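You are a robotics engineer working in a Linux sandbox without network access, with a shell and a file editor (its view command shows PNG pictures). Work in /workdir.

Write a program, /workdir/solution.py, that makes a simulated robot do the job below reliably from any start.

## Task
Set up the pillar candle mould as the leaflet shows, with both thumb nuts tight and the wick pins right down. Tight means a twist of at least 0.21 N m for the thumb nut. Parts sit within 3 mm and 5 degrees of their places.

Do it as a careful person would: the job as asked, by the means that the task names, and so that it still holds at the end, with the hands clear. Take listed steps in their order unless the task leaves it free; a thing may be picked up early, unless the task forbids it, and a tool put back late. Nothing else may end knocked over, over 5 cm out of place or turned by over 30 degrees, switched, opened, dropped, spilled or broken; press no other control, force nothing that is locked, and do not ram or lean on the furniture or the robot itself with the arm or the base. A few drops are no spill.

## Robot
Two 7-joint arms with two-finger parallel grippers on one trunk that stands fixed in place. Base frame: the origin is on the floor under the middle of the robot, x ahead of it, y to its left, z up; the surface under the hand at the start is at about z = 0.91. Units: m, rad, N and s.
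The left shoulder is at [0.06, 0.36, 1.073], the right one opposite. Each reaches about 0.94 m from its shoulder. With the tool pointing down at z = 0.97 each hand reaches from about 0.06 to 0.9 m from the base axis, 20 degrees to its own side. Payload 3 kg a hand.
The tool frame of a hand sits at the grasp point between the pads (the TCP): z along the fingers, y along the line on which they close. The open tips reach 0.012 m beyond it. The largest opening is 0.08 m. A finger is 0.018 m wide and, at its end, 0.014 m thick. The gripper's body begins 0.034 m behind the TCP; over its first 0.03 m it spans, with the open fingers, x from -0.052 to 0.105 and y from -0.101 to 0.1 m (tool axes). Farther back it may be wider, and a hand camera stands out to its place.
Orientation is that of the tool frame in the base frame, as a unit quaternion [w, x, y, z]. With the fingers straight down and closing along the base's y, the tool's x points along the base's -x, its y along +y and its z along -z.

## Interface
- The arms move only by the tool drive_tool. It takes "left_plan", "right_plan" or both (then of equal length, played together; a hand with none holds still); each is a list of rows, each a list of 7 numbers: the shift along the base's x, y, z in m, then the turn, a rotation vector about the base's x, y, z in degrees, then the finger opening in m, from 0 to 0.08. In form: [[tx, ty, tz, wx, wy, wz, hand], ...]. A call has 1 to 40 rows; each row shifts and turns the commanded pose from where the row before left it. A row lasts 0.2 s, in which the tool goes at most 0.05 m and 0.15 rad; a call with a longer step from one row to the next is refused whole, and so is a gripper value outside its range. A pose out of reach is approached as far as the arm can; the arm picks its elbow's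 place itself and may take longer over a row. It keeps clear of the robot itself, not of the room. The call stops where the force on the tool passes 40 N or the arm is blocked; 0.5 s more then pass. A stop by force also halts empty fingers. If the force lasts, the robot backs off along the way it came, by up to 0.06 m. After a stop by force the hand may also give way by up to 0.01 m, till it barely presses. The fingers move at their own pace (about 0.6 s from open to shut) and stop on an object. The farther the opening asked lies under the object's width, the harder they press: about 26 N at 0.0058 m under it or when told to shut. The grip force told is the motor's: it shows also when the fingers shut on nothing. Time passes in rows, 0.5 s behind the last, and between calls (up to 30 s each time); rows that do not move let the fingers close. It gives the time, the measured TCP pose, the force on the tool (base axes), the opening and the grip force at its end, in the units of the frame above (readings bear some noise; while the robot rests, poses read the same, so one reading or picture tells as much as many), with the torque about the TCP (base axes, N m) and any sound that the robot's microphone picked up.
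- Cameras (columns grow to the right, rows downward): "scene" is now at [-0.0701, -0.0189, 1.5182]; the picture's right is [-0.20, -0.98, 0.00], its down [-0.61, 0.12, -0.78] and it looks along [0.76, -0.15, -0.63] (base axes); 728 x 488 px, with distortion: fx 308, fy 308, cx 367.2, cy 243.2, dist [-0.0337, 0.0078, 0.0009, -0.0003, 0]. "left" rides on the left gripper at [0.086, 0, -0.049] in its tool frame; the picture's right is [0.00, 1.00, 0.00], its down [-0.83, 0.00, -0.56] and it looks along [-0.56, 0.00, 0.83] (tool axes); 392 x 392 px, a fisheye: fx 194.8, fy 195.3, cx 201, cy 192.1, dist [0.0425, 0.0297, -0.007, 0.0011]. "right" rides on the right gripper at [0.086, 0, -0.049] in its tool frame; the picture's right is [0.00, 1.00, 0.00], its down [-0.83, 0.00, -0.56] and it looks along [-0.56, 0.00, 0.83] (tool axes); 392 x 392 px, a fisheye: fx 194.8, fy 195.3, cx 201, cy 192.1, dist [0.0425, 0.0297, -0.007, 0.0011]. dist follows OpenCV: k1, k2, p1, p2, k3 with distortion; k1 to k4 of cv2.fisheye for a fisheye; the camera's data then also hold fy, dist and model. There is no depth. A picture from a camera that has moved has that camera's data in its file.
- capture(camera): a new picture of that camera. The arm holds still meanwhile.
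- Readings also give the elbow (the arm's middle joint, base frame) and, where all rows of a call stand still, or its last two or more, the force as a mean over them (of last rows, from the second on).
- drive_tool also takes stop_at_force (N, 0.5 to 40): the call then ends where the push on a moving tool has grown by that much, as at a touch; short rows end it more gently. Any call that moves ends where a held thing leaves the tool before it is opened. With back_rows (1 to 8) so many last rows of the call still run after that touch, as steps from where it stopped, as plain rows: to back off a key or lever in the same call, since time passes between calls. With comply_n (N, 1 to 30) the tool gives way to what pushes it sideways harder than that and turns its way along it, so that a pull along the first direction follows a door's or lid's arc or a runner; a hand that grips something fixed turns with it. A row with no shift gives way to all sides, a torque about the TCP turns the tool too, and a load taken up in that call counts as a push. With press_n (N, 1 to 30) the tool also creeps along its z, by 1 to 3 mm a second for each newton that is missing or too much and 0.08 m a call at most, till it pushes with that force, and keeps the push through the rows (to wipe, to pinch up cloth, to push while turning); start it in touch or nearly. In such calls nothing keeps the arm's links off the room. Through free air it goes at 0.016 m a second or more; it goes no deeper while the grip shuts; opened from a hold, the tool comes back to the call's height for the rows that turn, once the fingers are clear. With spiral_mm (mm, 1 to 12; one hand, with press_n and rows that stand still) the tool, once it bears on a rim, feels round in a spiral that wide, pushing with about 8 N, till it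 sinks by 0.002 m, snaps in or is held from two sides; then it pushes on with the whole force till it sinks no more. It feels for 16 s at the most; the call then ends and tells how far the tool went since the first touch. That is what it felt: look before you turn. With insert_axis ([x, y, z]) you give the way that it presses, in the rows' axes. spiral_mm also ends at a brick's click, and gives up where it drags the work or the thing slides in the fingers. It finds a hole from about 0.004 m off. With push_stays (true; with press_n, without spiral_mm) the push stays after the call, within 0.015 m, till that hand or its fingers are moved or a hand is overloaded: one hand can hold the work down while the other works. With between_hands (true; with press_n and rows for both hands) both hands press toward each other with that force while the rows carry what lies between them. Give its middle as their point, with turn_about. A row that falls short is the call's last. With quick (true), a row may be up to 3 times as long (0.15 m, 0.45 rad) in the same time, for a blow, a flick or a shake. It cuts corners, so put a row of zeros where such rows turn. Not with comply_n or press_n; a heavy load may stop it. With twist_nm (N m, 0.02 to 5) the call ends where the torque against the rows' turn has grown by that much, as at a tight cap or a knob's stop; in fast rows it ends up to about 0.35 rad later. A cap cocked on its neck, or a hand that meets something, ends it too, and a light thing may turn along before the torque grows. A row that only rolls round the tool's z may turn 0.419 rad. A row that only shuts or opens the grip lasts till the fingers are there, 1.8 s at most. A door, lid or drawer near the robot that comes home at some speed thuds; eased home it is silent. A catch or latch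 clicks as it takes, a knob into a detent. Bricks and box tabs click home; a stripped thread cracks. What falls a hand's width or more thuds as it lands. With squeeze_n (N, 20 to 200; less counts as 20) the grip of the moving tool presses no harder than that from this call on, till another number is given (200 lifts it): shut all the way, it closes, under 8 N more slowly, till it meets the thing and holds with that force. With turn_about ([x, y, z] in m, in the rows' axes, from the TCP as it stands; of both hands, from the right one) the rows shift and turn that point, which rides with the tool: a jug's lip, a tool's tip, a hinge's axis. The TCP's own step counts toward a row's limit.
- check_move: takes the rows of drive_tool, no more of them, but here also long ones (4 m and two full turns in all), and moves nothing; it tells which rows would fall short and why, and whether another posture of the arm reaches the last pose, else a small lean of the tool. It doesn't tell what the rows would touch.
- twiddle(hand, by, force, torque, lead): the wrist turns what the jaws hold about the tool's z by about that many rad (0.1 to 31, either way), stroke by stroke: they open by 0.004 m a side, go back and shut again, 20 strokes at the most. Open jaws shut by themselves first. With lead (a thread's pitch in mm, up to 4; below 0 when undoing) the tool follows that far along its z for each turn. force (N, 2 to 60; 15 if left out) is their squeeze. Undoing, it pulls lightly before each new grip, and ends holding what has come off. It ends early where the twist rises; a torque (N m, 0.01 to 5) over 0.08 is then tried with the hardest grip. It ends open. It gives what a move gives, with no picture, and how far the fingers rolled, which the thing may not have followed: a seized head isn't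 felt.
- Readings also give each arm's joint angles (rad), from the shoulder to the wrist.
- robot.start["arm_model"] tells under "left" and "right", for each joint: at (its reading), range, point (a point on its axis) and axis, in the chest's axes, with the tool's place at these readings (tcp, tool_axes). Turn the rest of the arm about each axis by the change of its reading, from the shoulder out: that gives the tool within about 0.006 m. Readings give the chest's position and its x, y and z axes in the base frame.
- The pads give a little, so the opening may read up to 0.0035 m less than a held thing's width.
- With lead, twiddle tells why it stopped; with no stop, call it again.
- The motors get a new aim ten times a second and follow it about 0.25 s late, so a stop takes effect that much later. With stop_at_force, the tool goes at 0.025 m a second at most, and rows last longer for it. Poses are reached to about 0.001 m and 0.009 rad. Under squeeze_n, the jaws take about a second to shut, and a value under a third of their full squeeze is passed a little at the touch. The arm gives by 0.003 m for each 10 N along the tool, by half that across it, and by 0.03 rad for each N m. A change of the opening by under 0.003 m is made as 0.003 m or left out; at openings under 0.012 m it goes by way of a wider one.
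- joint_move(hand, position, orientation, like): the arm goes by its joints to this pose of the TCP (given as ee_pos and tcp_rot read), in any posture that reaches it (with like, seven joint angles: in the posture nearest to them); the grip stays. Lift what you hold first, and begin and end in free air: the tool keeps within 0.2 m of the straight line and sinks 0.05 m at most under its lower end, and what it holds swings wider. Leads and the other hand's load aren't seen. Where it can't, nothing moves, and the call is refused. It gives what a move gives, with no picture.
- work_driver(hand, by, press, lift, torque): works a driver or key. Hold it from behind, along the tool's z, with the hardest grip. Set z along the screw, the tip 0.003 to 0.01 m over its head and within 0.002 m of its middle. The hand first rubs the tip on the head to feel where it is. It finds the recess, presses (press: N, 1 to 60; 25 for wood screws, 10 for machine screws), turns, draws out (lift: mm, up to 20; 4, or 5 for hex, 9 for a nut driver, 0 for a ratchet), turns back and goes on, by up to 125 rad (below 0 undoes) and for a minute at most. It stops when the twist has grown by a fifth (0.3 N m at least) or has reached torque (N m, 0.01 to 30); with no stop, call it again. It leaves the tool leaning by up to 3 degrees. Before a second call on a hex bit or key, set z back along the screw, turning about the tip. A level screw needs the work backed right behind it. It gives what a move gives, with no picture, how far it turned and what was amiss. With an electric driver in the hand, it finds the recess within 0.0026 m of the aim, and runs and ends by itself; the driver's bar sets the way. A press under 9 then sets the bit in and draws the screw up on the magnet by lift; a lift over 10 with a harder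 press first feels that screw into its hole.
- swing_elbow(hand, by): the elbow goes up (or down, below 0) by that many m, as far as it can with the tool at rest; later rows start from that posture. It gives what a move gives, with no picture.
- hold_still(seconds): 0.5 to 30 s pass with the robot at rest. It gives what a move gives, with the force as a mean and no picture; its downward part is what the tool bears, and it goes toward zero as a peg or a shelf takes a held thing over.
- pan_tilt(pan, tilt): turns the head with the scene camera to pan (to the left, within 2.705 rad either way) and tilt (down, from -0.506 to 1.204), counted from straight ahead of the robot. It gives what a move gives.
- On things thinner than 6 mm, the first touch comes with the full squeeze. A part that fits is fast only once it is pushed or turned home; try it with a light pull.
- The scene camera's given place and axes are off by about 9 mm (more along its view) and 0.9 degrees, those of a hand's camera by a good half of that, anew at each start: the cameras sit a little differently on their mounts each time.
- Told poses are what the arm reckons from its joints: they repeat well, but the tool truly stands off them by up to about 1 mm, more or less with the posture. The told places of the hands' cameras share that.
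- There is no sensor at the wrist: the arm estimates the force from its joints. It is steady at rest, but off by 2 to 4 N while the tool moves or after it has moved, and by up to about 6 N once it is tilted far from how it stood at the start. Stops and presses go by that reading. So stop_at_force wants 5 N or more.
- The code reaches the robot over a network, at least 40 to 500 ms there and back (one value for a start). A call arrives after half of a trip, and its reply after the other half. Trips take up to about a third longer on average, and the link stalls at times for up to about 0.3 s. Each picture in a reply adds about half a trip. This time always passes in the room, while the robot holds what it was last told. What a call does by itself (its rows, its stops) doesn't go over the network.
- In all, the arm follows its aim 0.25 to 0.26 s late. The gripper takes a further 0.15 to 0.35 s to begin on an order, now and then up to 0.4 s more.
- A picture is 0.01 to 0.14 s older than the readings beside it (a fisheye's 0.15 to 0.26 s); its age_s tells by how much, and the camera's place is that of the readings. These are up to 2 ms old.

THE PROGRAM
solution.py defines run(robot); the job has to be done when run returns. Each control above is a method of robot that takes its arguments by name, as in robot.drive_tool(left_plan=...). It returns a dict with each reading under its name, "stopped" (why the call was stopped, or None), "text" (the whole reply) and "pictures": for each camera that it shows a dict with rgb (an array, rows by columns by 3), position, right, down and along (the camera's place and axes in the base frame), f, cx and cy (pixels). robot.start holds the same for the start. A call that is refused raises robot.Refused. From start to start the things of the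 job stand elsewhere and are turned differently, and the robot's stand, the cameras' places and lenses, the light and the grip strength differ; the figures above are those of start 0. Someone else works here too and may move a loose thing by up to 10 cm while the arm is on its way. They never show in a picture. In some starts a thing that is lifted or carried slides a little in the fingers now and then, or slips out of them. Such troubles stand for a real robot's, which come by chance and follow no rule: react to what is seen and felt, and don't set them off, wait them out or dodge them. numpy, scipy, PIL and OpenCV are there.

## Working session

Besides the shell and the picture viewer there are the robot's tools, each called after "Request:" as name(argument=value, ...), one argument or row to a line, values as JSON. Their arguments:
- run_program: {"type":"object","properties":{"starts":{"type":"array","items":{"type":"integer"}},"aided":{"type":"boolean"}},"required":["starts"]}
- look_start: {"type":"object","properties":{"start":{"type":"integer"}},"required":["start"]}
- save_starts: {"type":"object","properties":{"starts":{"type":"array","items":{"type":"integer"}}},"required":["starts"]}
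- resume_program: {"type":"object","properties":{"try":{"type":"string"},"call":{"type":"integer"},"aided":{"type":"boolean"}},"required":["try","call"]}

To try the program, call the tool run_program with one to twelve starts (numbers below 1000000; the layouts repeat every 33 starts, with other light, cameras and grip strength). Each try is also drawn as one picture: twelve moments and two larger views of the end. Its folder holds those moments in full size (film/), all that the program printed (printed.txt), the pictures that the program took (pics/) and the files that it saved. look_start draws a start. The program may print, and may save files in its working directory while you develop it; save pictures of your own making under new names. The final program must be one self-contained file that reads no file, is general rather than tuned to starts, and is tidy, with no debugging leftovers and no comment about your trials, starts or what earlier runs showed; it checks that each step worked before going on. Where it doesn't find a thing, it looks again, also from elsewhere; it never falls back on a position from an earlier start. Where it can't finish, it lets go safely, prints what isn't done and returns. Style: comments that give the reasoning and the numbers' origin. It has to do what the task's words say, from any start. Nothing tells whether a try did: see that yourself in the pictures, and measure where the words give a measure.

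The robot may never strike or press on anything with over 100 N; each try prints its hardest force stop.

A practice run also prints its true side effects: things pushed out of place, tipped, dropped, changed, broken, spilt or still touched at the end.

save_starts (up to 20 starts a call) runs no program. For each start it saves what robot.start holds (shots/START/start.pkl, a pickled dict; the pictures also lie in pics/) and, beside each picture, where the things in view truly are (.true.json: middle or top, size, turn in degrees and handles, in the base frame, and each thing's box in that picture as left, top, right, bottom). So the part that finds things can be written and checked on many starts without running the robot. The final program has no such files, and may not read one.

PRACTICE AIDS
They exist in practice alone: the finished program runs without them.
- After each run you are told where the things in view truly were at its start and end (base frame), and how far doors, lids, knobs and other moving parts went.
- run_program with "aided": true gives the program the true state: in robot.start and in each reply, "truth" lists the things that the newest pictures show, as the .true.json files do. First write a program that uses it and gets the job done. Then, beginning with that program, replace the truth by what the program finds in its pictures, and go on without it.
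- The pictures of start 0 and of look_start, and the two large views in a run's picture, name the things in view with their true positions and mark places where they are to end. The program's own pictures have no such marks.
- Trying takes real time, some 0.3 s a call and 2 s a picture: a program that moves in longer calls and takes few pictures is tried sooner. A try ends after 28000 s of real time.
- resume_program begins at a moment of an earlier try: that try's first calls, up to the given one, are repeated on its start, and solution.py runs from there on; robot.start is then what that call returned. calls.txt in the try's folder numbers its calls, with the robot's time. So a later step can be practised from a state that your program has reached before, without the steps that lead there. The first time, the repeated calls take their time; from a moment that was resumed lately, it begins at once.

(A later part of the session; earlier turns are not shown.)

```bash
cd /workdir; ls; wc -l src/*.py dev/*.py; cat src/10_shapes.py
```

```text
bak
dev
pics
runs
shots
solution.py
src
start0
view
   260 src/10_shapes.py
   351 src/20_vision.py
   208 src/30_motion.py
   314 src/40_bench.py
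   208 src/50_plan.py
   381 src/60_job.py
    60 dev/aid.py
    18 dev/ba1.py
   109 dev/ba2.py
    30 dev/base0.py
    25 dev/base1.py
    39 dev/base2.py
    12 dev/calls.py
    52 dev/cam.py
    18 dev/chk1.py
    32 dev/col.py
    73 dev/core.py
    34 dev/e1.py
    15 dev/e2.py
    12 dev/e3.py
    20 dev/e4.py
    22 dev/e5.py
    13 dev/ex1.py
    37 dev/ex10.py
    19 dev/ex11.py
    35 dev/ex12.py
    21 dev/ex2.py
    22 dev/ex3.py
    24 dev/ex4.py
    19 dev/ex5.py
    16 dev/ex6.py
    11 dev/ex7.py
    14 dev/ex8.py
    23 dev/ex9.py
    15 dev/mklog.py
    12 dev/mont.py
    39 dev/p1.py
    37 dev/p2.py
    14 dev/p3.py
    18 dev/p4.py
    11 dev/plot.py
    10 dev/q1.py
    16 dev/q2.py
    12 dev/q3.py
    33 dev/rect.py
    20 dev/replay.py
    21 dev/slides.py
    11 dev/summ.py
    19 dev/sv1.py
     6 dev/sv2.py
    24 dev/t1.py
     8 dev/t2.py
    14 dev/t3.py
    12 dev/t4.py
    22 dev/t5.py
    20 dev/t6.py
    37 dev/t7.py
    11 dev/wall.py
    25 dev/wrap.py
  3014 total
"""Set up the pillar candle mould: cones, tubes, clamp bar, thumb nuts, wick pins.

Every part is found in the pictures of the hand cameras: first roughly by its colour, then
closely by fitting its outline.  The right hand assembles; the left one only brings near what
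the right one cannot reach.  Lengths are in metres and angles in degrees.
"""
from itertools import islice
from typing import NamedTuple

import cv2
import numpy as np
from scipy.spatial.transform import Rotation

# ---------------------------------------------------------------------------------------------
# The parts.  Sizes are those of the mould kit, measured on it; heights count from a part's foot.
# ---------------------------------------------------------------------------------------------
TABLE = 0.910                      # the worktop's height, from the robot's description
SIZES = ("narrow", "medium", "wide")
CONE_COLOUR = dict(zip(SIZES, ("red", "yellow", "blue")))       # as the leaflet pairs them
CONE_RADIUS = dict(zip(SIZES, (0.0220, 0.0255, 0.0290)))
TUBE_RADIUS = dict(zip(SIZES, (0.0210, 0.0245, 0.0280)))
POCKET_RADIUS = dict(zip(SIZES, (0.0231, 0.0267, 0.0303)))      # at the rim of the chamfer
POCKET_AT = dict(zip(SIZES, (-0.064, 0.0, 0.064)))              # along the plate, from its middle
STUD_AT = (-0.106, 0.106)
PLATE_HEIGHT, STUD_HEIGHT = 0.018, 0.136
FLANGE_HEIGHT, CONE_HEIGHT, TUBE_HEIGHT = 0.014, 0.024, 0.080
BAR_HEIGHT, NUT_HEIGHT, NUT_RADIUS = 0.012, 0.015, 0.0147
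PIN_SHAFT, PIN_LENGTH, PIN_HEAD_RADIUS = 0.101, 0.121, 0.00675
WICK_HOLE_RADIUS = 0.0039                                       # in the bar, at the rim of the chamfer
PINS_IN_HOLDER = [(x, 0, 0.006) for x in (-0.045, 0, 0.045)]    # their feet, in the holder's frame
LEAFLET_LEAN = 29
# Where each part's foot ends up, above the plate's foot: the parts stack on one another.
CONE_SEAT = PLATE_HEIGHT - 0.006                                # the pockets are 6 mm deep
TUBE_SEAT = CONE_SEAT + FLANGE_HEIGHT
BAR_SEAT = TUBE_SEAT + TUBE_HEIGHT
NUT_SEAT = BAR_SEAT + BAR_HEIGHT
PIN_SEAT = NUT_SEAT - PIN_SHAFT                                 # the head rests on the bar
# The tilts at which a fallen part can come to rest on the worktop; a pin lies on its head and its tip.
FALLEN = {"cone": (90, 180), "nut": (90, 180), "tube": (90,), "pin": (87.2,)}
PITCH = 0.00125                                                 # of the M8 studs
THREAD = 0.007                     # a nut slides down its stud to this far over the bar; then the thread bites

X, Y, Z = np.eye(3)


def turn(axis, degrees):
    return Rotation.from_rotvec(np.radians(degrees) * np.asarray(axis, float)).as_matrix()


def wrap(degrees):
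    return (degrees + 180) % 360 - 180


def heading(vector):
    return np.degrees(np.arctan2(vector[1], vector[0]))


def angle_between(a, b):
    return np.degrees(np.arctan2(np.linalg.norm(np.cross(a, b)), np.dot(a, b)))


def unit(v):
    return v / (np.linalg.norm(v, axis=-1, keepdims=True) + 1e-12)


def ramp(value, zero, one):
    return np.clip((value - zero) / (one - zero), 0, 1)


class Solid:
    """An upright cylinder (no width given) or box in its part's own frame."""

    def __init__(self, half_length, bottom, top, half_width=None, x=0.0):
        self.round = half_width is None
        self.centre = np.array([x, 0, (bottom + top) / 2])
        self.half = np.array([half_length, half_width or half_length, (top - bottom) / 2])

    def entry(self, eye, points, grow):
        """For rays from eye through points: how far along each enters (1 = at its point), or inf."""
        o, d, half = eye - self.centre, points - eye + 1e-12, self.half + grow
        a, b = (-half - o) / d, (half - o) / d
        near, far = np.minimum(a, b).max(1), np.maximum(a, b).min(1)
        if self.round:
            dd, od = (d[:, :2] ** 2).sum(1), d[:, :2] @ o[:2]
            room = od ** 2 - dd * (o[:2] @ o[:2] - half[0] ** 2)
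            root = np.sqrt(np.maximum(room, 0))
            near = np.maximum(near, (-od - root) / dd)
            far = np.where(room > 0, np.minimum(far, (-od + root) / dd), -np.inf)
        return np.where((near < far) & (far > 0), near, np.inf)

    def edges(self, eye, spacing):
        """Points and tangents on all the curves that may bound the solid as seen from eye."""
        c, h = self.centre, self.half
        if not self.round:
            return [segment(c + h * (s * u + t * v - w), c + h * (s * u + t * v + w), spacing)
                    for u, v, w in ((X, Y, Z), (Y, Z, X), (Z, X, Y)) for s in (-1, 1) for t in (-1, 1)]
        curves = [circle(c + s * h[2] * Z, h[0], spacing) for s in (-1, 1)]
        away = np.linalg.norm((eye - c)[:2])
        if away > h[0]:
            for side in (-1, 1):
                rim = c + turn(Z, heading(eye - c) + side * np.degrees(np.arccos(h[0] / away))) @ X * h[0]
                curves.append(segment(rim - h[2] * Z, rim + h[2] * Z, spacing))
        return curves


def segment(a, b, spacing):
    count = int(np.clip(np.linalg.norm(b - a) / spacing, 1, 50))
    return a + (b - a) * (np.arange(count)[:, None] + 0.5) / count, np.tile(unit(b - a), (count, 1))


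def circle(centre, radius, spacing):
    count = int(np.clip(2 * np.pi * radius / spacing, 12, 60))
    t = np.arange(count) * 2 * np.pi / count
    out = np.stack([np.cos(t), np.sin(t), 0 * t], 1)
    return centre + radius * out, np.cross(Z, out)


def solids_of(kind, size):
    if kind == "cone":
        r = CONE_RADIUS[size]
        return [Solid(r, 0.0008, FLANGE_HEIGHT), Solid(r - 0.0042, FLANGE_HEIGHT - 0.001, 0.021),
                Solid(r - 0.0055, 0.020, CONE_HEIGHT)]
    if kind == "tube":
        return [Solid(TUBE_RADIUS[size], 0, TUBE_HEIGHT)]
    return {"plate": [Solid(0.125, 0, PLATE_HEIGHT, 0.042)] + [Solid(0.004, 0, STUD_HEIGHT, x=x) for x in STUD_AT],
            "bar": [Solid(0.120, 0, BAR_HEIGHT, 0.010)],
            "nut": [Solid(NUT_RADIUS, 0.004, NUT_HEIGHT), Solid(0.008, 0, 0.005)],
            "pin": [Solid(PIN_HEAD_RADIUS, PIN_SHAFT, PIN_LENGTH), Solid(0.00185, 0, PIN_SHAFT + 0.001)],
            "holder": [Solid(0.070, 0, 0.045, 0.025)],
            "leaflet": [Solid(0.003, 0, 0.305, 0.22)]}[kind]      # an A3 sheet, with 1 cm to spare each side


class Thing:
    """A part: p is the middle of its foot, R its axes (x along it, z up when it stands)."""

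    def __init__(self, kind, size=None, p=(0, 0, TABLE), R=np.eye(3)):
        self.kind, self.size = kind, size
        self.colour = CONE_COLOUR[size] if kind == "cone" else kind
        self.name = f"{size} {kind}" if size else kind
        self.p, self.R = np.array(p, float), np.array(R)
        self.solids = solids_of(kind, size)
        self.sighted = 0           # how many points of its outline the last fit had in sight ...
        self.support = 0.0         # ... and what share of them it found in the pictures
        self.seat = None           # where its foot belongs, in the plate's frame
        self.failed = []           # poses in which the hand did not get hold of it
        self.rims = {}             # the open holes in its top: place along it, and radius
        if kind in ("plate", "bar"):
            self.rims = {POCKET_AT[s]: POCKET_RADIUS[s] if kind == "plate" else WICK_HOLE_RADIUS for s in SIZES}

    def moved(self, p, R=None):
        copy = Thing(self.kind, self.size, p, self.R if R is None else R)
        copy.rims = self.rims
        return copy

    def become(self, copy):
        self.p, self.R, self.support, self.sighted = copy.p, copy.R, copy.support, copy.sighted

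    def carried(self, before, after):
        """A copy that has gone along with another thing from before to after."""
        return self.moved(after.world(before.local(self.p)), after.R @ before.R.T @ self.R)

    def centred(self, middle, R=None):
        R = self.R if R is None else R
        return self.moved(middle - R @ self.solids[0].centre, R)

    def resting(self, R):
        """A copy with these axes that touches the worktop, with its middle over this one's."""
        copy = self.centred(self.middle, R)
        return copy.moved(copy.p + (TABLE - (copy.p[2] if copy.tilt < 1 else copy.heights()[0])) * Z)

    def world(self, local):
        return self.p + np.asarray(local) @ self.R.T

    def local(self, world):
        return (world - self.p) @ self.R

    @property
    def middle(self):
        """The middle of the main solid, which is the one that the fingers take."""
        return self.world(self.solids[0].centre)

    @property
    def tilt(self):
        return angle_between(self.R[:, 2], Z)

    @property
    def has_heading(self):
        return not self.solids[0].round or 5 < self.tilt < 175

    @property
    def width(self):
        """What the fingers close on."""
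        return 2 * self.solids[0].half[1]

    def heights(self):
        balls = self.cloud()
        return (balls[:, 2] - balls[:, 3]).min(), (balls[:, 2] + balls[:, 3]).max()

    def entry(self, eye, points, grow=-0.00015):
        eye, points = self.local(eye), self.local(points)
        return np.min([solid.entry(eye, points, grow) for solid in self.solids], 0)

    def outline(self, eye, spacing):
        """The edges that show from eye: points, tangents, outward normals of their sight planes,
        and which of them are plain steps of brightness rather than the border of a colour."""
        eye, found = self.local(eye), []
        for solid in self.solids[:1 if self.kind == "pin" else None]:             # a pin's shaft mirrors the room
            if solid is not self.solids[0] and solid.half[0] < 0.6 * spacing:     # too thin to show two edges
                continue
            points, tangents = (np.vstack(part) for part in zip(*solid.edges(eye, spacing)))
            keep = np.all([np.isinf(other.entry(eye, points, -0.00015)) for other in self.solids], 0)
            if self.kind == "plate":               # its foot blends into its shadow; the studs' tips are rounded
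                keep &= (points[:, 2] > PLATE_HEIGHT - 1e-6) & (points[:, 2] < STUD_HEIGHT - 0.003)
            found.append((points[keep], tangents[keep], points[keep] - solid.centre, np.full(keep.sum(), self.kind == "plate")))
        for x, radius in self.rims.items():
            centre = np.array([x, 0, 2 * self.solids[0].half[2]])
            points, tangents = circle(centre, radius, spacing)
            if self.kind == "plate" or radius > 2 * spacing:
                found.append((points, tangents, points - centre, np.ones(len(points), bool)))
        points, tangents, outward, plain = (np.concatenate(part) for part in zip(*found))
        normals = unit(np.cross(tangents, points - eye))
        normals *= np.sign((normals * outward).sum(1))[:, None]
        return self.world(points), tangents @ self.R.T, normals @ self.R.T, plain

    def cloud(self):
        """Balls (x, y, z, radius) that cover the part's skin, for clearance tests."""
        balls = []
        for solid in self.solids:
            c, h = solid.centre, solid.half
            if solid.round and h[0] < 0.005:
                points, radius = np.linspace(c - h[2] * Z, c + (h[2] - 0.002) * Z, int(h[2] / 0.003) + 2), h[0]
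            elif solid.round:
                levels = np.linspace(-h[2], h[2], int(h[2] / 0.008) + 2)
                points, radius = np.vstack([circle(c + z * Z, h[0], 0.009)[0] for z in levels]), 0.0
            else:
                ticks = [np.linspace(-k, k, int(k / 0.006) + 2) for k in h]
                grid = np.stack(np.meshgrid(*ticks), -1).reshape(-1, 3)
                points, radius = c + grid[(abs(grid) > h - 1e-9).any(1)], 0.0
            balls.append(np.column_stack([self.world(points), np.full(len(points), radius)]))
        return np.vstack(balls)


# ---------------------------------------------------------------------------------------------
# The hand, in its tool frame (from the robot's description; boxes as x0, x1, y0, y1, z0, z1).
# ---------------------------------------------------------------------------------------------
HAND_BODY = [(-0.024, 0.024, -0.102, 0.102, -0.060, -0.034),    # the body, slimmer at its foot
             (-0.032, 0.032, -0.104, 0.104, -0.105, -0.060),
             (-0.053, 0.000, -0.018, 0.018, -0.080, -0.034),    # the block on its back
             (0.066, 0.106, -0.020, 0.020, -0.075, -0.034),     # the camera ...
             (0.020, 0.080, -0.008, 0.008, -0.100, -0.050),     # ... and its stalk
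             (-0.044, 0.044, -0.044, 0.044, -0.280, -0.105)]    # the wrist


def finger_boxes(opening):
    """A finger is 18 mm wide and 15 mm thick at its end, and spreads out towards the body."""
    gap = opening / 2
    return [(-wide, wide, *sorted((side * gap, side * (gap + thick))), back, front)
            for side in (-1, 1) for wide, thick, back, front in ((0.009, 0.015, -0.008, 0.012), (0.011, 0.027, -0.034, -0.008))]
```

```bash
cd /workdir; cat src/20_vision.py
```

```text
# ---------------------------------------------------------------------------------------------
# Seeing
# ---------------------------------------------------------------------------------------------
CAMERA_PLACE = np.array([0.086, 0, -0.049])                    # in the tool frame, as described
CAMERA_AXES = np.array([[0, 1, 0], [-0.8272, 0, -0.5619], [-0.5619, 0, 0.8272]]).T
WORKTOP = (0.40, 1.06, -0.72, 0.30)                            # x and y range that the arms can work in
CELL = 0.002                                                   # of the maps on which parts are sought

# The parts' colours against the worktop's, as the hand cameras show them.
PAINT = {"red": (0.64, 0.26, 0.24), "yellow": (0.72, 0.60, 0.24), "blue": (0.25, 0.36, 0.61),
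         "nut": (0.73, 0.59, 0.28), "bar": (0.49, 0.78, 0.59), "holder": (0.76, 0.62, 0.48)}
# Edges are sought in the mix of red, green and blue in which a part's own colour cancels, so that
# its shading makes none.  The clear tubes only tint what is behind them, and the pins are dark.
EDGE_MIX = {name: 1.2 * unit(np.multiply(rgb, sum(rgb) / np.dot(rgb, rgb)) - 1) for name, rgb in PAINT.items()}
EDGE_MIX.update(tube=np.array([-1, 0, 1]), pin=np.full(3, -0.2))


class View:
    """A hand camera's picture with its pose.  mount (shift, turn) corrects the camera's seat."""

    def __init__(self, picture, tcp, opening, mount):
        self.focal = np.array([picture["f"], picture["fy"]])
        self.centre = np.array([picture["cx"], picture["cy"]])
        self.dist, self.mount = np.array(picture["dist"]), mount
        u, _, vt = np.linalg.svd(np.array([picture["right"], picture["down"], picture["along"]]).T)
        self.told_axes = u @ vt                    # told with one decimal more than the tool's turn
        self.tcp, self.tool = np.array(tcp), self.told_axes @ CAMERA_AXES.T
        self.clear = self.mask(picture["rgb"].shape[:2], opening)
        rgb = picture["rgb"].astype(np.float32) + 4          # the offset calms the hue of dark pixels
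        self.rgb = cv2.GaussianBlur(rgb / self.white(rgb), (0, 0), 0.6)
        self.maps = {}

    @property
    def eye(self):
        return self.tcp + self.tool @ CAMERA_PLACE + self.told_axes @ self.mount[:3]

    @property
    def axes(self):
        return self.told_axes @ Rotation.from_rotvec(self.mount[3:]).as_matrix()

    def project(self, points):
        """OpenCV's fisheye model."""
        q = (np.asarray(points) - self.eye) @ self.axes
        off = np.hypot(q[..., 0], q[..., 1]) + 1e-12
        angle = np.arctan2(off, q[..., 2])
        bent = angle * np.polyval([*self.dist[::-1], 1], np.minimum(angle, 1.5) ** 2)
        return (q[..., :2] * (bent / off)[..., None] * self.focal + self.centre).astype(np.float32)

    def mask(self, shape, opening):
        """1 where the picture shows the room: inside the lens's circle and off the hand itself."""
        clear = np.zeros(shape, np.uint8)
        cv2.circle(clear, tuple(int(c) for c in self.centre), int(1.08 * self.focal[0]), 1, -1)
        strips = [(-0.024, 0.024, y, y + 0.02, -0.06, -0.034) for y in np.arange(-0.11, 0.1, 0.02)]
        for box in strips + finger_boxes(opening):
            corners = np.stack(np.meshgrid(box[0:2], box[2:4], box[4:6]), -1).reshape(-1, 3)
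            hull = cv2.convexHull(self.project(self.tcp + corners @ self.tool.T).round().astype(np.int32))
            cv2.fillConvexPoly(clear, hull, 0)
            if box in strips:
                left, top, width, height = cv2.boundingRect(hull)
                clear[max(top + height // 2, 0):, max(left, 0):max(left + width, 0)] = 0
        return cv2.erode(clear, np.ones((7, 7), np.uint8), borderValue=0).astype(np.float32)

    def white(self, rgb):
        """The worktop's colour, which fills most of what lies below the hand."""
        grid = np.stack(np.meshgrid(np.arange(0.52, 0.84, 0.008), np.arange(-0.54, 0.15, 0.008), TABLE), -1)[:, :, 0]
        pixels = self.project(grid)
        weight = sample(self.clear, pixels) / np.linalg.norm(grid - self.eye, axis=-1) ** 2
        colours, weight = sample(rgb, pixels)[weight > 0], weight[weight > 0]
        if len(colours) < 50:
            return np.percentile(rgb[self.clear > 0], 60, axis=0).astype(np.float32)
        pale = colours.min(1) > 0.7 * colours.max(1)
        order = np.argsort(colours.sum(1))
        rank = np.cumsum((weight * (pale + 1e-3))[order])
        return np.median(colours[order][(rank > 0.4 * rank[-1]) & (rank < 0.8 * rank[-1]) & (pale[order] | (pale.sum() < 20))], 0)

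    def likeness(self, colour):
        """For each pixel, 0 to 1: how well its hue, taken against the worktop's, suits a kind of part."""
        if colour not in self.maps:
            log = np.log(cv2.GaussianBlur(self.rgb, (0, 0), 0.7))
            red, blue, light = log[..., 0] - log[..., 1], log[..., 2] - log[..., 1], log.mean(2)
            warm = ramp(red, -0.02, 0.06) * ramp(red, 0.55, 0.4)
            self.maps = {
                "red": ramp(red, 0.45, 0.7),
                "yellow": warm * ramp(blue, -0.55, -0.85),
                "blue": ramp(blue, 0.33, 0.48),
                "nut": warm * ramp(blue, -0.22, -0.5),
                "holder": ramp(red, 0.1, 0.17) * ramp(red, 0.45, 0.35) * ramp(blue, -0.18, -0.28) * ramp(blue, -0.65, -0.5),
                "bar": ramp(red, -0.2, -0.35) * ramp(blue, -0.03, -0.13),
                "tube": ramp(blue - red, 0.06, 0.3) * ramp(blue, 0.45, 0.3) * ramp(blue, -0.05, 0.03),
                "pin": ramp(light, -0.6, -0.95) * ramp(abs(red) + abs(blue), 0.45, 0.25)}
        return self.maps[colour]


def sample(image, pixels, how=cv2.INTER_LINEAR):
    """The image's values at an (n, m, 2) array of pixel places; 0 outside."""
    return cv2.remap(image, pixels.astype(np.float32), None, how)


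def match_edges(view, things, scene, reach):
    """Seek the things' outlines in a picture, up to reach pixels to either side of where they should be.

    Gives for each outline point in sight: whose it is, the point, the pixels that it moves per
    metre, how many pixels away the edge lies, and whether there is an edge at all.
    """
    eye, parts = view.eye, []
    for index, thing in enumerate(things):
        away = np.linalg.norm(thing.middle - eye)
        if away < 0.55:                            # beyond that a pixel spans 3 mm
            outline = thing.outline(eye, 3 * away / view.focal[0])
            parts.append((np.full(len(outline[0]), index), *outline))
    if not parts:
        return None
    owner, points, tangents, normals, plain = (np.concatenate(part) for part in zip(*parts))
    pixels = view.project(points)
    seen = sample(view.clear, pixels[None])[0] > 0.99
    for other in scene:
        foreign = seen & (owner != (things.index(other) if other in things else -1))
        if foreign.any():
            seen[foreign] = other.entry(eye, points[foreign], -0.0005) > 0.999
    if not seen.any():
        return None
    owner, points, tangents, normals, plain, pixels = (a[seen] for a in (owner, points, tangents, normals, plain, pixels))
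    along = unit(view.project(points + 0.0005 * tangents) - pixels)
    across = (view.project(points + 0.0005 * normals) - pixels) / 0.0005
    across -= along * (across * along).sum(1, keepdims=True)
    scale = np.linalg.norm(across, axis=1)
    steps = np.arange(-reach - 1.5, reach + 1.6, 0.5)
    line = pixels[:, None] + steps[None, :, None] * unit(across)[:, None]
    profile = sum(sample(view.rgb, line + k * along[:, None], cv2.INTER_CUBIC) for k in (-1, 0, 1)) / 3
    drop, steps = profile[:, :-4] - profile[:, 4:], steps[2:-2]
    strength = np.linalg.norm(drop, axis=2) / 2    # bare metal may be lighter or darker than the worktop
    for index, thing in enumerate(things):
        own = (owner == index) & ~plain
        if own.any() and thing.colour in EDGE_MIX:
            strength[own] = drop[own] @ EDGE_MIX[thing.colour]
        if own.any() and thing.colour in PAINT:    # the part's colour has to lie inside the edge
            strength[own] *= cv2.blur(sample(view.likeness(thing.colour), line[own, :-4]), (5, 1)) > 0.15
    strength *= sample(view.clear, line[:, 2:-2]) > 0.99
    best = (strength * np.exp(-0.5 * (steps / (1.3 * reach)) ** 2)).argmax(1)
    found = (best > 0) & (best < len(steps) - 1)
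    rows, best = np.arange(len(best)), np.clip(best, 1, len(steps) - 2)
    before, peak, after = (strength[rows, best + k] for k in (-1, 0, 1))
    offset = steps[best] + np.clip(0.25 * (before - after) / (before - 2 * peak + after - 1e-9), -0.5, 0.5)
    offset += 0.25 * ~plain                        # the light worktop bleeds a quarter pixel over a part
    found &= peak > np.array([0.025 if thing.kind in ("tube", "plate") else 0.05 for thing in things])[owner]
    return owner, points, normals * scale[:, None], offset, found


SLIDE = np.eye(6)[[0, 1]]                          # motions (shift, turn) of a round part on the worktop
SLIDE_AND_TURN = np.eye(6)[[0, 1, 5]]              # and of a long one
STILL, LIFT, ANY_MOTION = np.zeros((0, 6)), np.eye(6)[[2]], np.eye(6)


def fit(views, groups, scene, reaches=(6, 4, 2.5, 2), mounts=()):
    """Move groups of things, and the cameras' seats, until the outlines lie on the pictures' edges.

    groups holds (things, motions): the things of a group move as one, by the given motions about
    the first one's middle.  Robust least squares, with the search narrowing from round to round.
    """
    things = [thing for members, _ in groups for thing in members]
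    group_of = np.array([g for g, (members, _) in enumerate(groups) for _ in members])
    first = np.cumsum([0] + [len(motions) for _, motions in groups] + [6] * len(mounts))
    # A pixel of doubt per edge point weighs against 2 cm or 0.2 rad of doubt about a motion.
    damping = np.concatenate([abs(motions) @ np.repeat([50.0, 5.0], 3) for _, motions in groups]
                             + [np.repeat([100.0, 50.0], 3)] * len(mounts)) ** 2
    for reach in reaches:
        jacobians, offsets, seen, hits = [], [], np.zeros(len(things)), np.zeros(len(things))
        for view in views:
            match = match_edges(view, things, scene, reach)
            if match is None:
                continue
            owner, points, gain, offset, found = match
            seen += np.bincount(owner, minlength=len(things))
            hits += np.bincount(owner[found & (abs(offset) < 1.2)], minlength=len(things))
            jacobian = np.zeros((len(owner), first[-1]))
            for g, (members, motions) in enumerate(groups):
                own = group_of[owner] == g
                lever = np.cross(points[own] - members[0].middle, gain[own])
                jacobian[own, first[g]:first[g + 1]] = np.hstack([gain[own], lever]) @ motions.T
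            for m, mount in enumerate(mounts, len(groups)):
                if mount is view.mount:
                    lever = np.cross(points - view.eye, gain)
                    jacobian[:, first[m]:first[m + 1]] = -np.hstack([gain @ view.told_axes, lever @ view.told_axes])
            jacobians.append(jacobian[found])
            offsets.append(offset[found])
        for thing, hit, count in zip(things, hits, seen):
            thing.support, thing.sighted = hit / max(count, 15), count         # a few points prove nothing
        if not jacobians or not first[-1]:
            return
        jacobian, offset, step = np.vstack(jacobians), np.concatenate(offsets), np.zeros(first[-1])
        for width in np.array([1, 0.5, 0.25, 0.25, 0.25]) * reach:
            weighted = jacobian.T / (1 + ((offset - jacobian @ step) / width) ** 2)
            step = np.linalg.solve(weighted @ jacobian + np.diag(damping), weighted @ offset)
        for g, (members, motions) in enumerate(groups):
            motion, pivot = step[first[g]:first[g + 1]] @ motions, members[0].middle
            rotation = Rotation.from_rotvec(motion[3:]).as_matrix()
            for thing in members:
                thing.p, thing.R = pivot + rotation @ (thing.p - pivot) + motion[:3], rotation @ thing.R
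        for m, mount in enumerate(mounts, len(groups)):
            mount += step[first[m]:first[m + 1]]


class Map:
    """A grid over the worktop, on which pictures are laid out as seen at some height."""

    def __init__(self, bounds=WORKTOP):
        self.xy = np.stack(np.meshgrid(np.arange(*bounds[:2], CELL), np.arange(*bounds[2:], CELL)), -1)
        self.top = np.ones(self.xy.shape[:2], np.uint8)        # 1 on the worktop

    def find_top(self, views):
        """The worktop is the hull of the largest pale patch; the wall beyond it has the tubes' tint."""
        pale = self.mean(views, [view.rgb.min(2) for view in views], 0) > 0.75
        pale = cv2.morphologyEx(pale.astype(np.uint8), cv2.MORPH_OPEN, np.ones((9, 9), np.uint8))
        patches = cv2.findContours(pale, cv2.RETR_EXTERNAL, cv2.CHAIN_APPROX_SIMPLE)[0]
        if patches:
            self.top = cv2.fillConvexPoly(0 * pale, cv2.convexHull(max(patches, key=cv2.contourArea)), 1)

    def lay(self, view, image, height):
        """The image on the level at height, and how much each cell counts: near and unhidden ones most."""
        points = np.dstack([self.xy, np.full(self.xy.shape[:2], TABLE + height)])
        pixels = view.project(points)
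        weight = sample(view.clear, pixels) * np.minimum(0.3 / np.linalg.norm(points - view.eye, axis=2), 1) ** 3
        return sample(image, pixels), weight.astype(np.float32)

    def mean(self, views, images, height):
        layers = [self.lay(view, image, height) for view, image in zip(views, images)]
        return sum(value * weight for value, weight in layers) / (sum(weight for _, weight in layers) + 0.03)

    def colour(self, views, colour, height):
        """The views' mean likeness.  Only what truly is at that height adds up; drawings do not."""
        return self.top * self.mean(views, [view.likeness(colour) for view in views], height)

    def grain(self, views, height):
        """The views' mean edge direction, as cosine and sine of twice its angle, so that light-to-dark
        and dark-to-light agree."""
        total, weights = 0, 0.03
        for view in views:
            grey, weight = self.lay(view, np.log(view.rgb.mean(2)), height)
            dx, dy = (cv2.Sobel(cv2.GaussianBlur(grey, (0, 0), 0.7), cv2.CV_32F, k, 1 - k, scale=1 / 8) for k in (1, 0))
            weight = cv2.erode(weight, np.ones((5, 5), np.uint8))
            total = total + np.dstack([dx * dx - dy * dy, 2 * dx * dy]) * (weight / (dx * dx + dy * dy + 0.02 ** 2))[..., None]
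            weights = weights + weight
        return cv2.GaussianBlur(total / weights[..., None], (0, 0), 0.8)

    def distance(self, thing):
        """Of each cell from a thing's main solid, level with that solid's middle."""
        points = np.dstack([self.xy, np.full(self.xy.shape[:2], thing.middle[2])])
        solid = thing.solids[0]
        q = abs(thing.local(points) - solid.centre)
        if solid.round:
            q[..., 0], q[..., 1] = np.hypot(q[..., 0], q[..., 1]), 0
        return np.linalg.norm(np.maximum(q - solid.half, 0), axis=2)

    def peak(self, score):
        index = np.unravel_index(score.argmax(), score.shape)
        return float(score[index]), np.append(self.xy[index], TABLE)


def stencil(thing, margin):
    """Plus over a thing's footprint, minus over a band round it: a blob of just that size scores 1."""
    solid = thing.solids[0]
    span = np.ceil((np.linalg.norm(solid.half) + 2 * margin) / CELL) * CELL
    distance = Map((-span, span + CELL / 2, -span, span + CELL / 2)).distance(
        thing.moved(thing.p - thing.middle * [1, 1, 0]))
    inside, band = distance == 0, (distance > margin) & (distance < 2 * margin)
    return (inside / inside.sum() - band / band.sum()).astype(np.float32)


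def plate_stencil(yaw):
    """The directions of the plate's top edges and pocket rims, in the form that Map.grain gives."""
    span = int(0.135 / CELL)
    corners = [np.array([0.125 * a, 0.042 * b, 0]) for a, b in ((-1, -1), (1, -1), (1, 1), (-1, 1))]
    curves = [segment(corners[k - 1], corners[k], CELL) for k in range(4)]
    curves += [circle(POCKET_AT[size] * X, POCKET_RADIUS[size] - 0.001, CELL) for size in SIZES]
    points, tangents = (np.vstack(part) @ turn(Z, yaw).T for part in zip(*curves))
    kernel = np.zeros((2 * span + 1, 2 * span + 1, 2), np.float32)
    cells, (tx, ty) = np.round(points / CELL).astype(int) + span, tangents.T[:2]
    np.add.at(kernel, (cells[:, 1], cells[:, 0]), np.stack([ty * ty - tx * tx, -2 * tx * ty], 1) / len(points))
    return kernel


def correlate(image, kernel):
    return cv2.filter2D(image, -1, kernel, borderType=cv2.BORDER_CONSTANT)


def seek(views, thing, grid, known, count=1):
    """The count likeliest places on the grid, off the known things, of a thing at its present
    height and tilt: (score, thing)."""
    if thing.kind == "plate":
        grain = grid.grain(views, PLATE_HEIGHT)
        options = [(turn(Z, yaw), sum(correlate(grain[..., k], plate_stencil(yaw)[..., k]) for k in (0, 1)))
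                   for yaw in range(0, 360, 3)]
    else:
        levels = (-0.036, -0.01, 0.02) if thing.kind == "tube" and not thing.has_heading else (0,)
        likeness = np.mean([grid.colour(views, thing.colour, thing.middle[2] - TABLE + level) for level in levels], 0)
        turns = [turn(Z, yaw) @ thing.R for yaw in range(0, 180 if thing.has_heading else 1, 12 if thing.solids[0].round else 3)]
        options = [(R, correlate(likeness.astype(np.float32), stencil(thing.moved(thing.p, R), 0.008))) for R in turns]
    scores, results = np.array([score for _, score in options]), []
    least = thing.solids[0].half[:2].min()
    free = np.all([grid.distance(other) > 0.6 * least for other in known] + [np.ones(scores.shape[1:], bool)], 0)
    for _ in range(count):
        best = (scores * free).reshape(len(options), -1).max(1).argmax()
        score, place = grid.peak(scores[best] * free)
        results.append((score, thing.centred(np.append(place[:2], thing.middle[2]), options[best][0])))
        free &= grid.distance(results[-1][1]) > least
    return results


def line_strength(view, points, aside):
    """How clearly a thin line, lighter or darker than both its sides, runs through each of an (n, m, 3) array of points."""
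    left, middle, right = (sample(view.rgb, view.project(points + k * aside)) for k in (-1, 0, 1))
    strength = np.linalg.norm(middle - (left + right) / 2, axis=2) - np.linalg.norm(left - right, axis=2) / 2
    return np.clip(strength, 0, 0.12) * (sample(view.clear, view.project(points)) > 0.99)


def turn_to_shaft(views, pin, span):
    """Turn a lying pin about its head, by up to span either way, to where its shaft shows."""
    turns = np.array([turn(Z, yaw) @ pin.R for yaw in np.arange(-span, span, 0.5)])
    points = pin.middle - turns[:, None, :, 2] * np.arange(0.014, PIN_SHAFT + 0.008, 0.002)[:, None]
    aside = 0.0045 * unit(np.cross(Z, turns[:, None, :, 2]))
    strengths = sum(line_strength(view, points, aside) for view in views).mean(1)
    found = pin.centred(pin.middle, turns[strengths.argmax()])
    pin.p, pin.R = found.p, found.R


def find_leaflet(views):
    """The leaflet, as the leaning plane on which the pictures' ink agrees best, or None."""
    def ink(view):
        grey, clear = np.log(view.rgb.min(2)), view.clear
        fine, coarse = (cv2.GaussianBlur(grey * clear, (0, 0), k) / (cv2.GaussianBlur(clear, (0, 0), k) + 1e-3) for k in (3, 9))
        return np.clip(fine - coarse, -0.1, 0.1)

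    def agreement(x, yaw):
        """For each upright strip of the plane, the mean product of the ink in pairs of pictures."""
        sheet = Thing("leaflet", p=(x, np.mean(WORKTOP[2:]), TABLE), R=turn(Z, yaw) @ turn(Y, LEAFLET_LEAN))
        points = sheet.world(np.stack(np.meshgrid(0, across, np.arange(0.01, 0.29, 0.012)), -1)[:, 0])
        values, weights = [], []
        for view, image in zip(views, inks):
            pixels = view.project(points)
            weights.append(sample(view.clear, pixels) * np.minimum(0.35 / np.linalg.norm(points - view.eye, axis=2), 1) ** 2)
            values.append(sample(image, pixels) * weights[-1])
        pairs = [np.sum(a, 0) ** 2 - np.sum(np.square(a), 0) for a in (values, weights)]
        strips = np.convolve((pairs[0] / (pairs[1] + 0.3)).mean(1), np.ones(41) / 41, "same")      # the sheet's width
        return strips.max(), x, yaw, sheet.moved(sheet.world(across[strips.argmax()] * Y))

    inks, across = [ink(view) for view in views], np.arange(-0.45, 0.45, 0.01)
    coarse = [agreement(x, yaw) for x in np.arange(0.70, 1.02, 0.012) for yaw in range(-20, 21, 5)]
    _, x0, yaw0, _ = max(coarse, key=lambda result: result[0])
    score, _, _, sheet = max((agreement(x0 + x, yaw0 + yaw) for x in np.linspace(-0.008, 0.008, 5) for yaw in (-3, -1.5, 0, 1.5, 3)),
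                             key=lambda result: result[0])
    return sheet if score > 2 * np.median([result[0] for result in coarse]) else None
```

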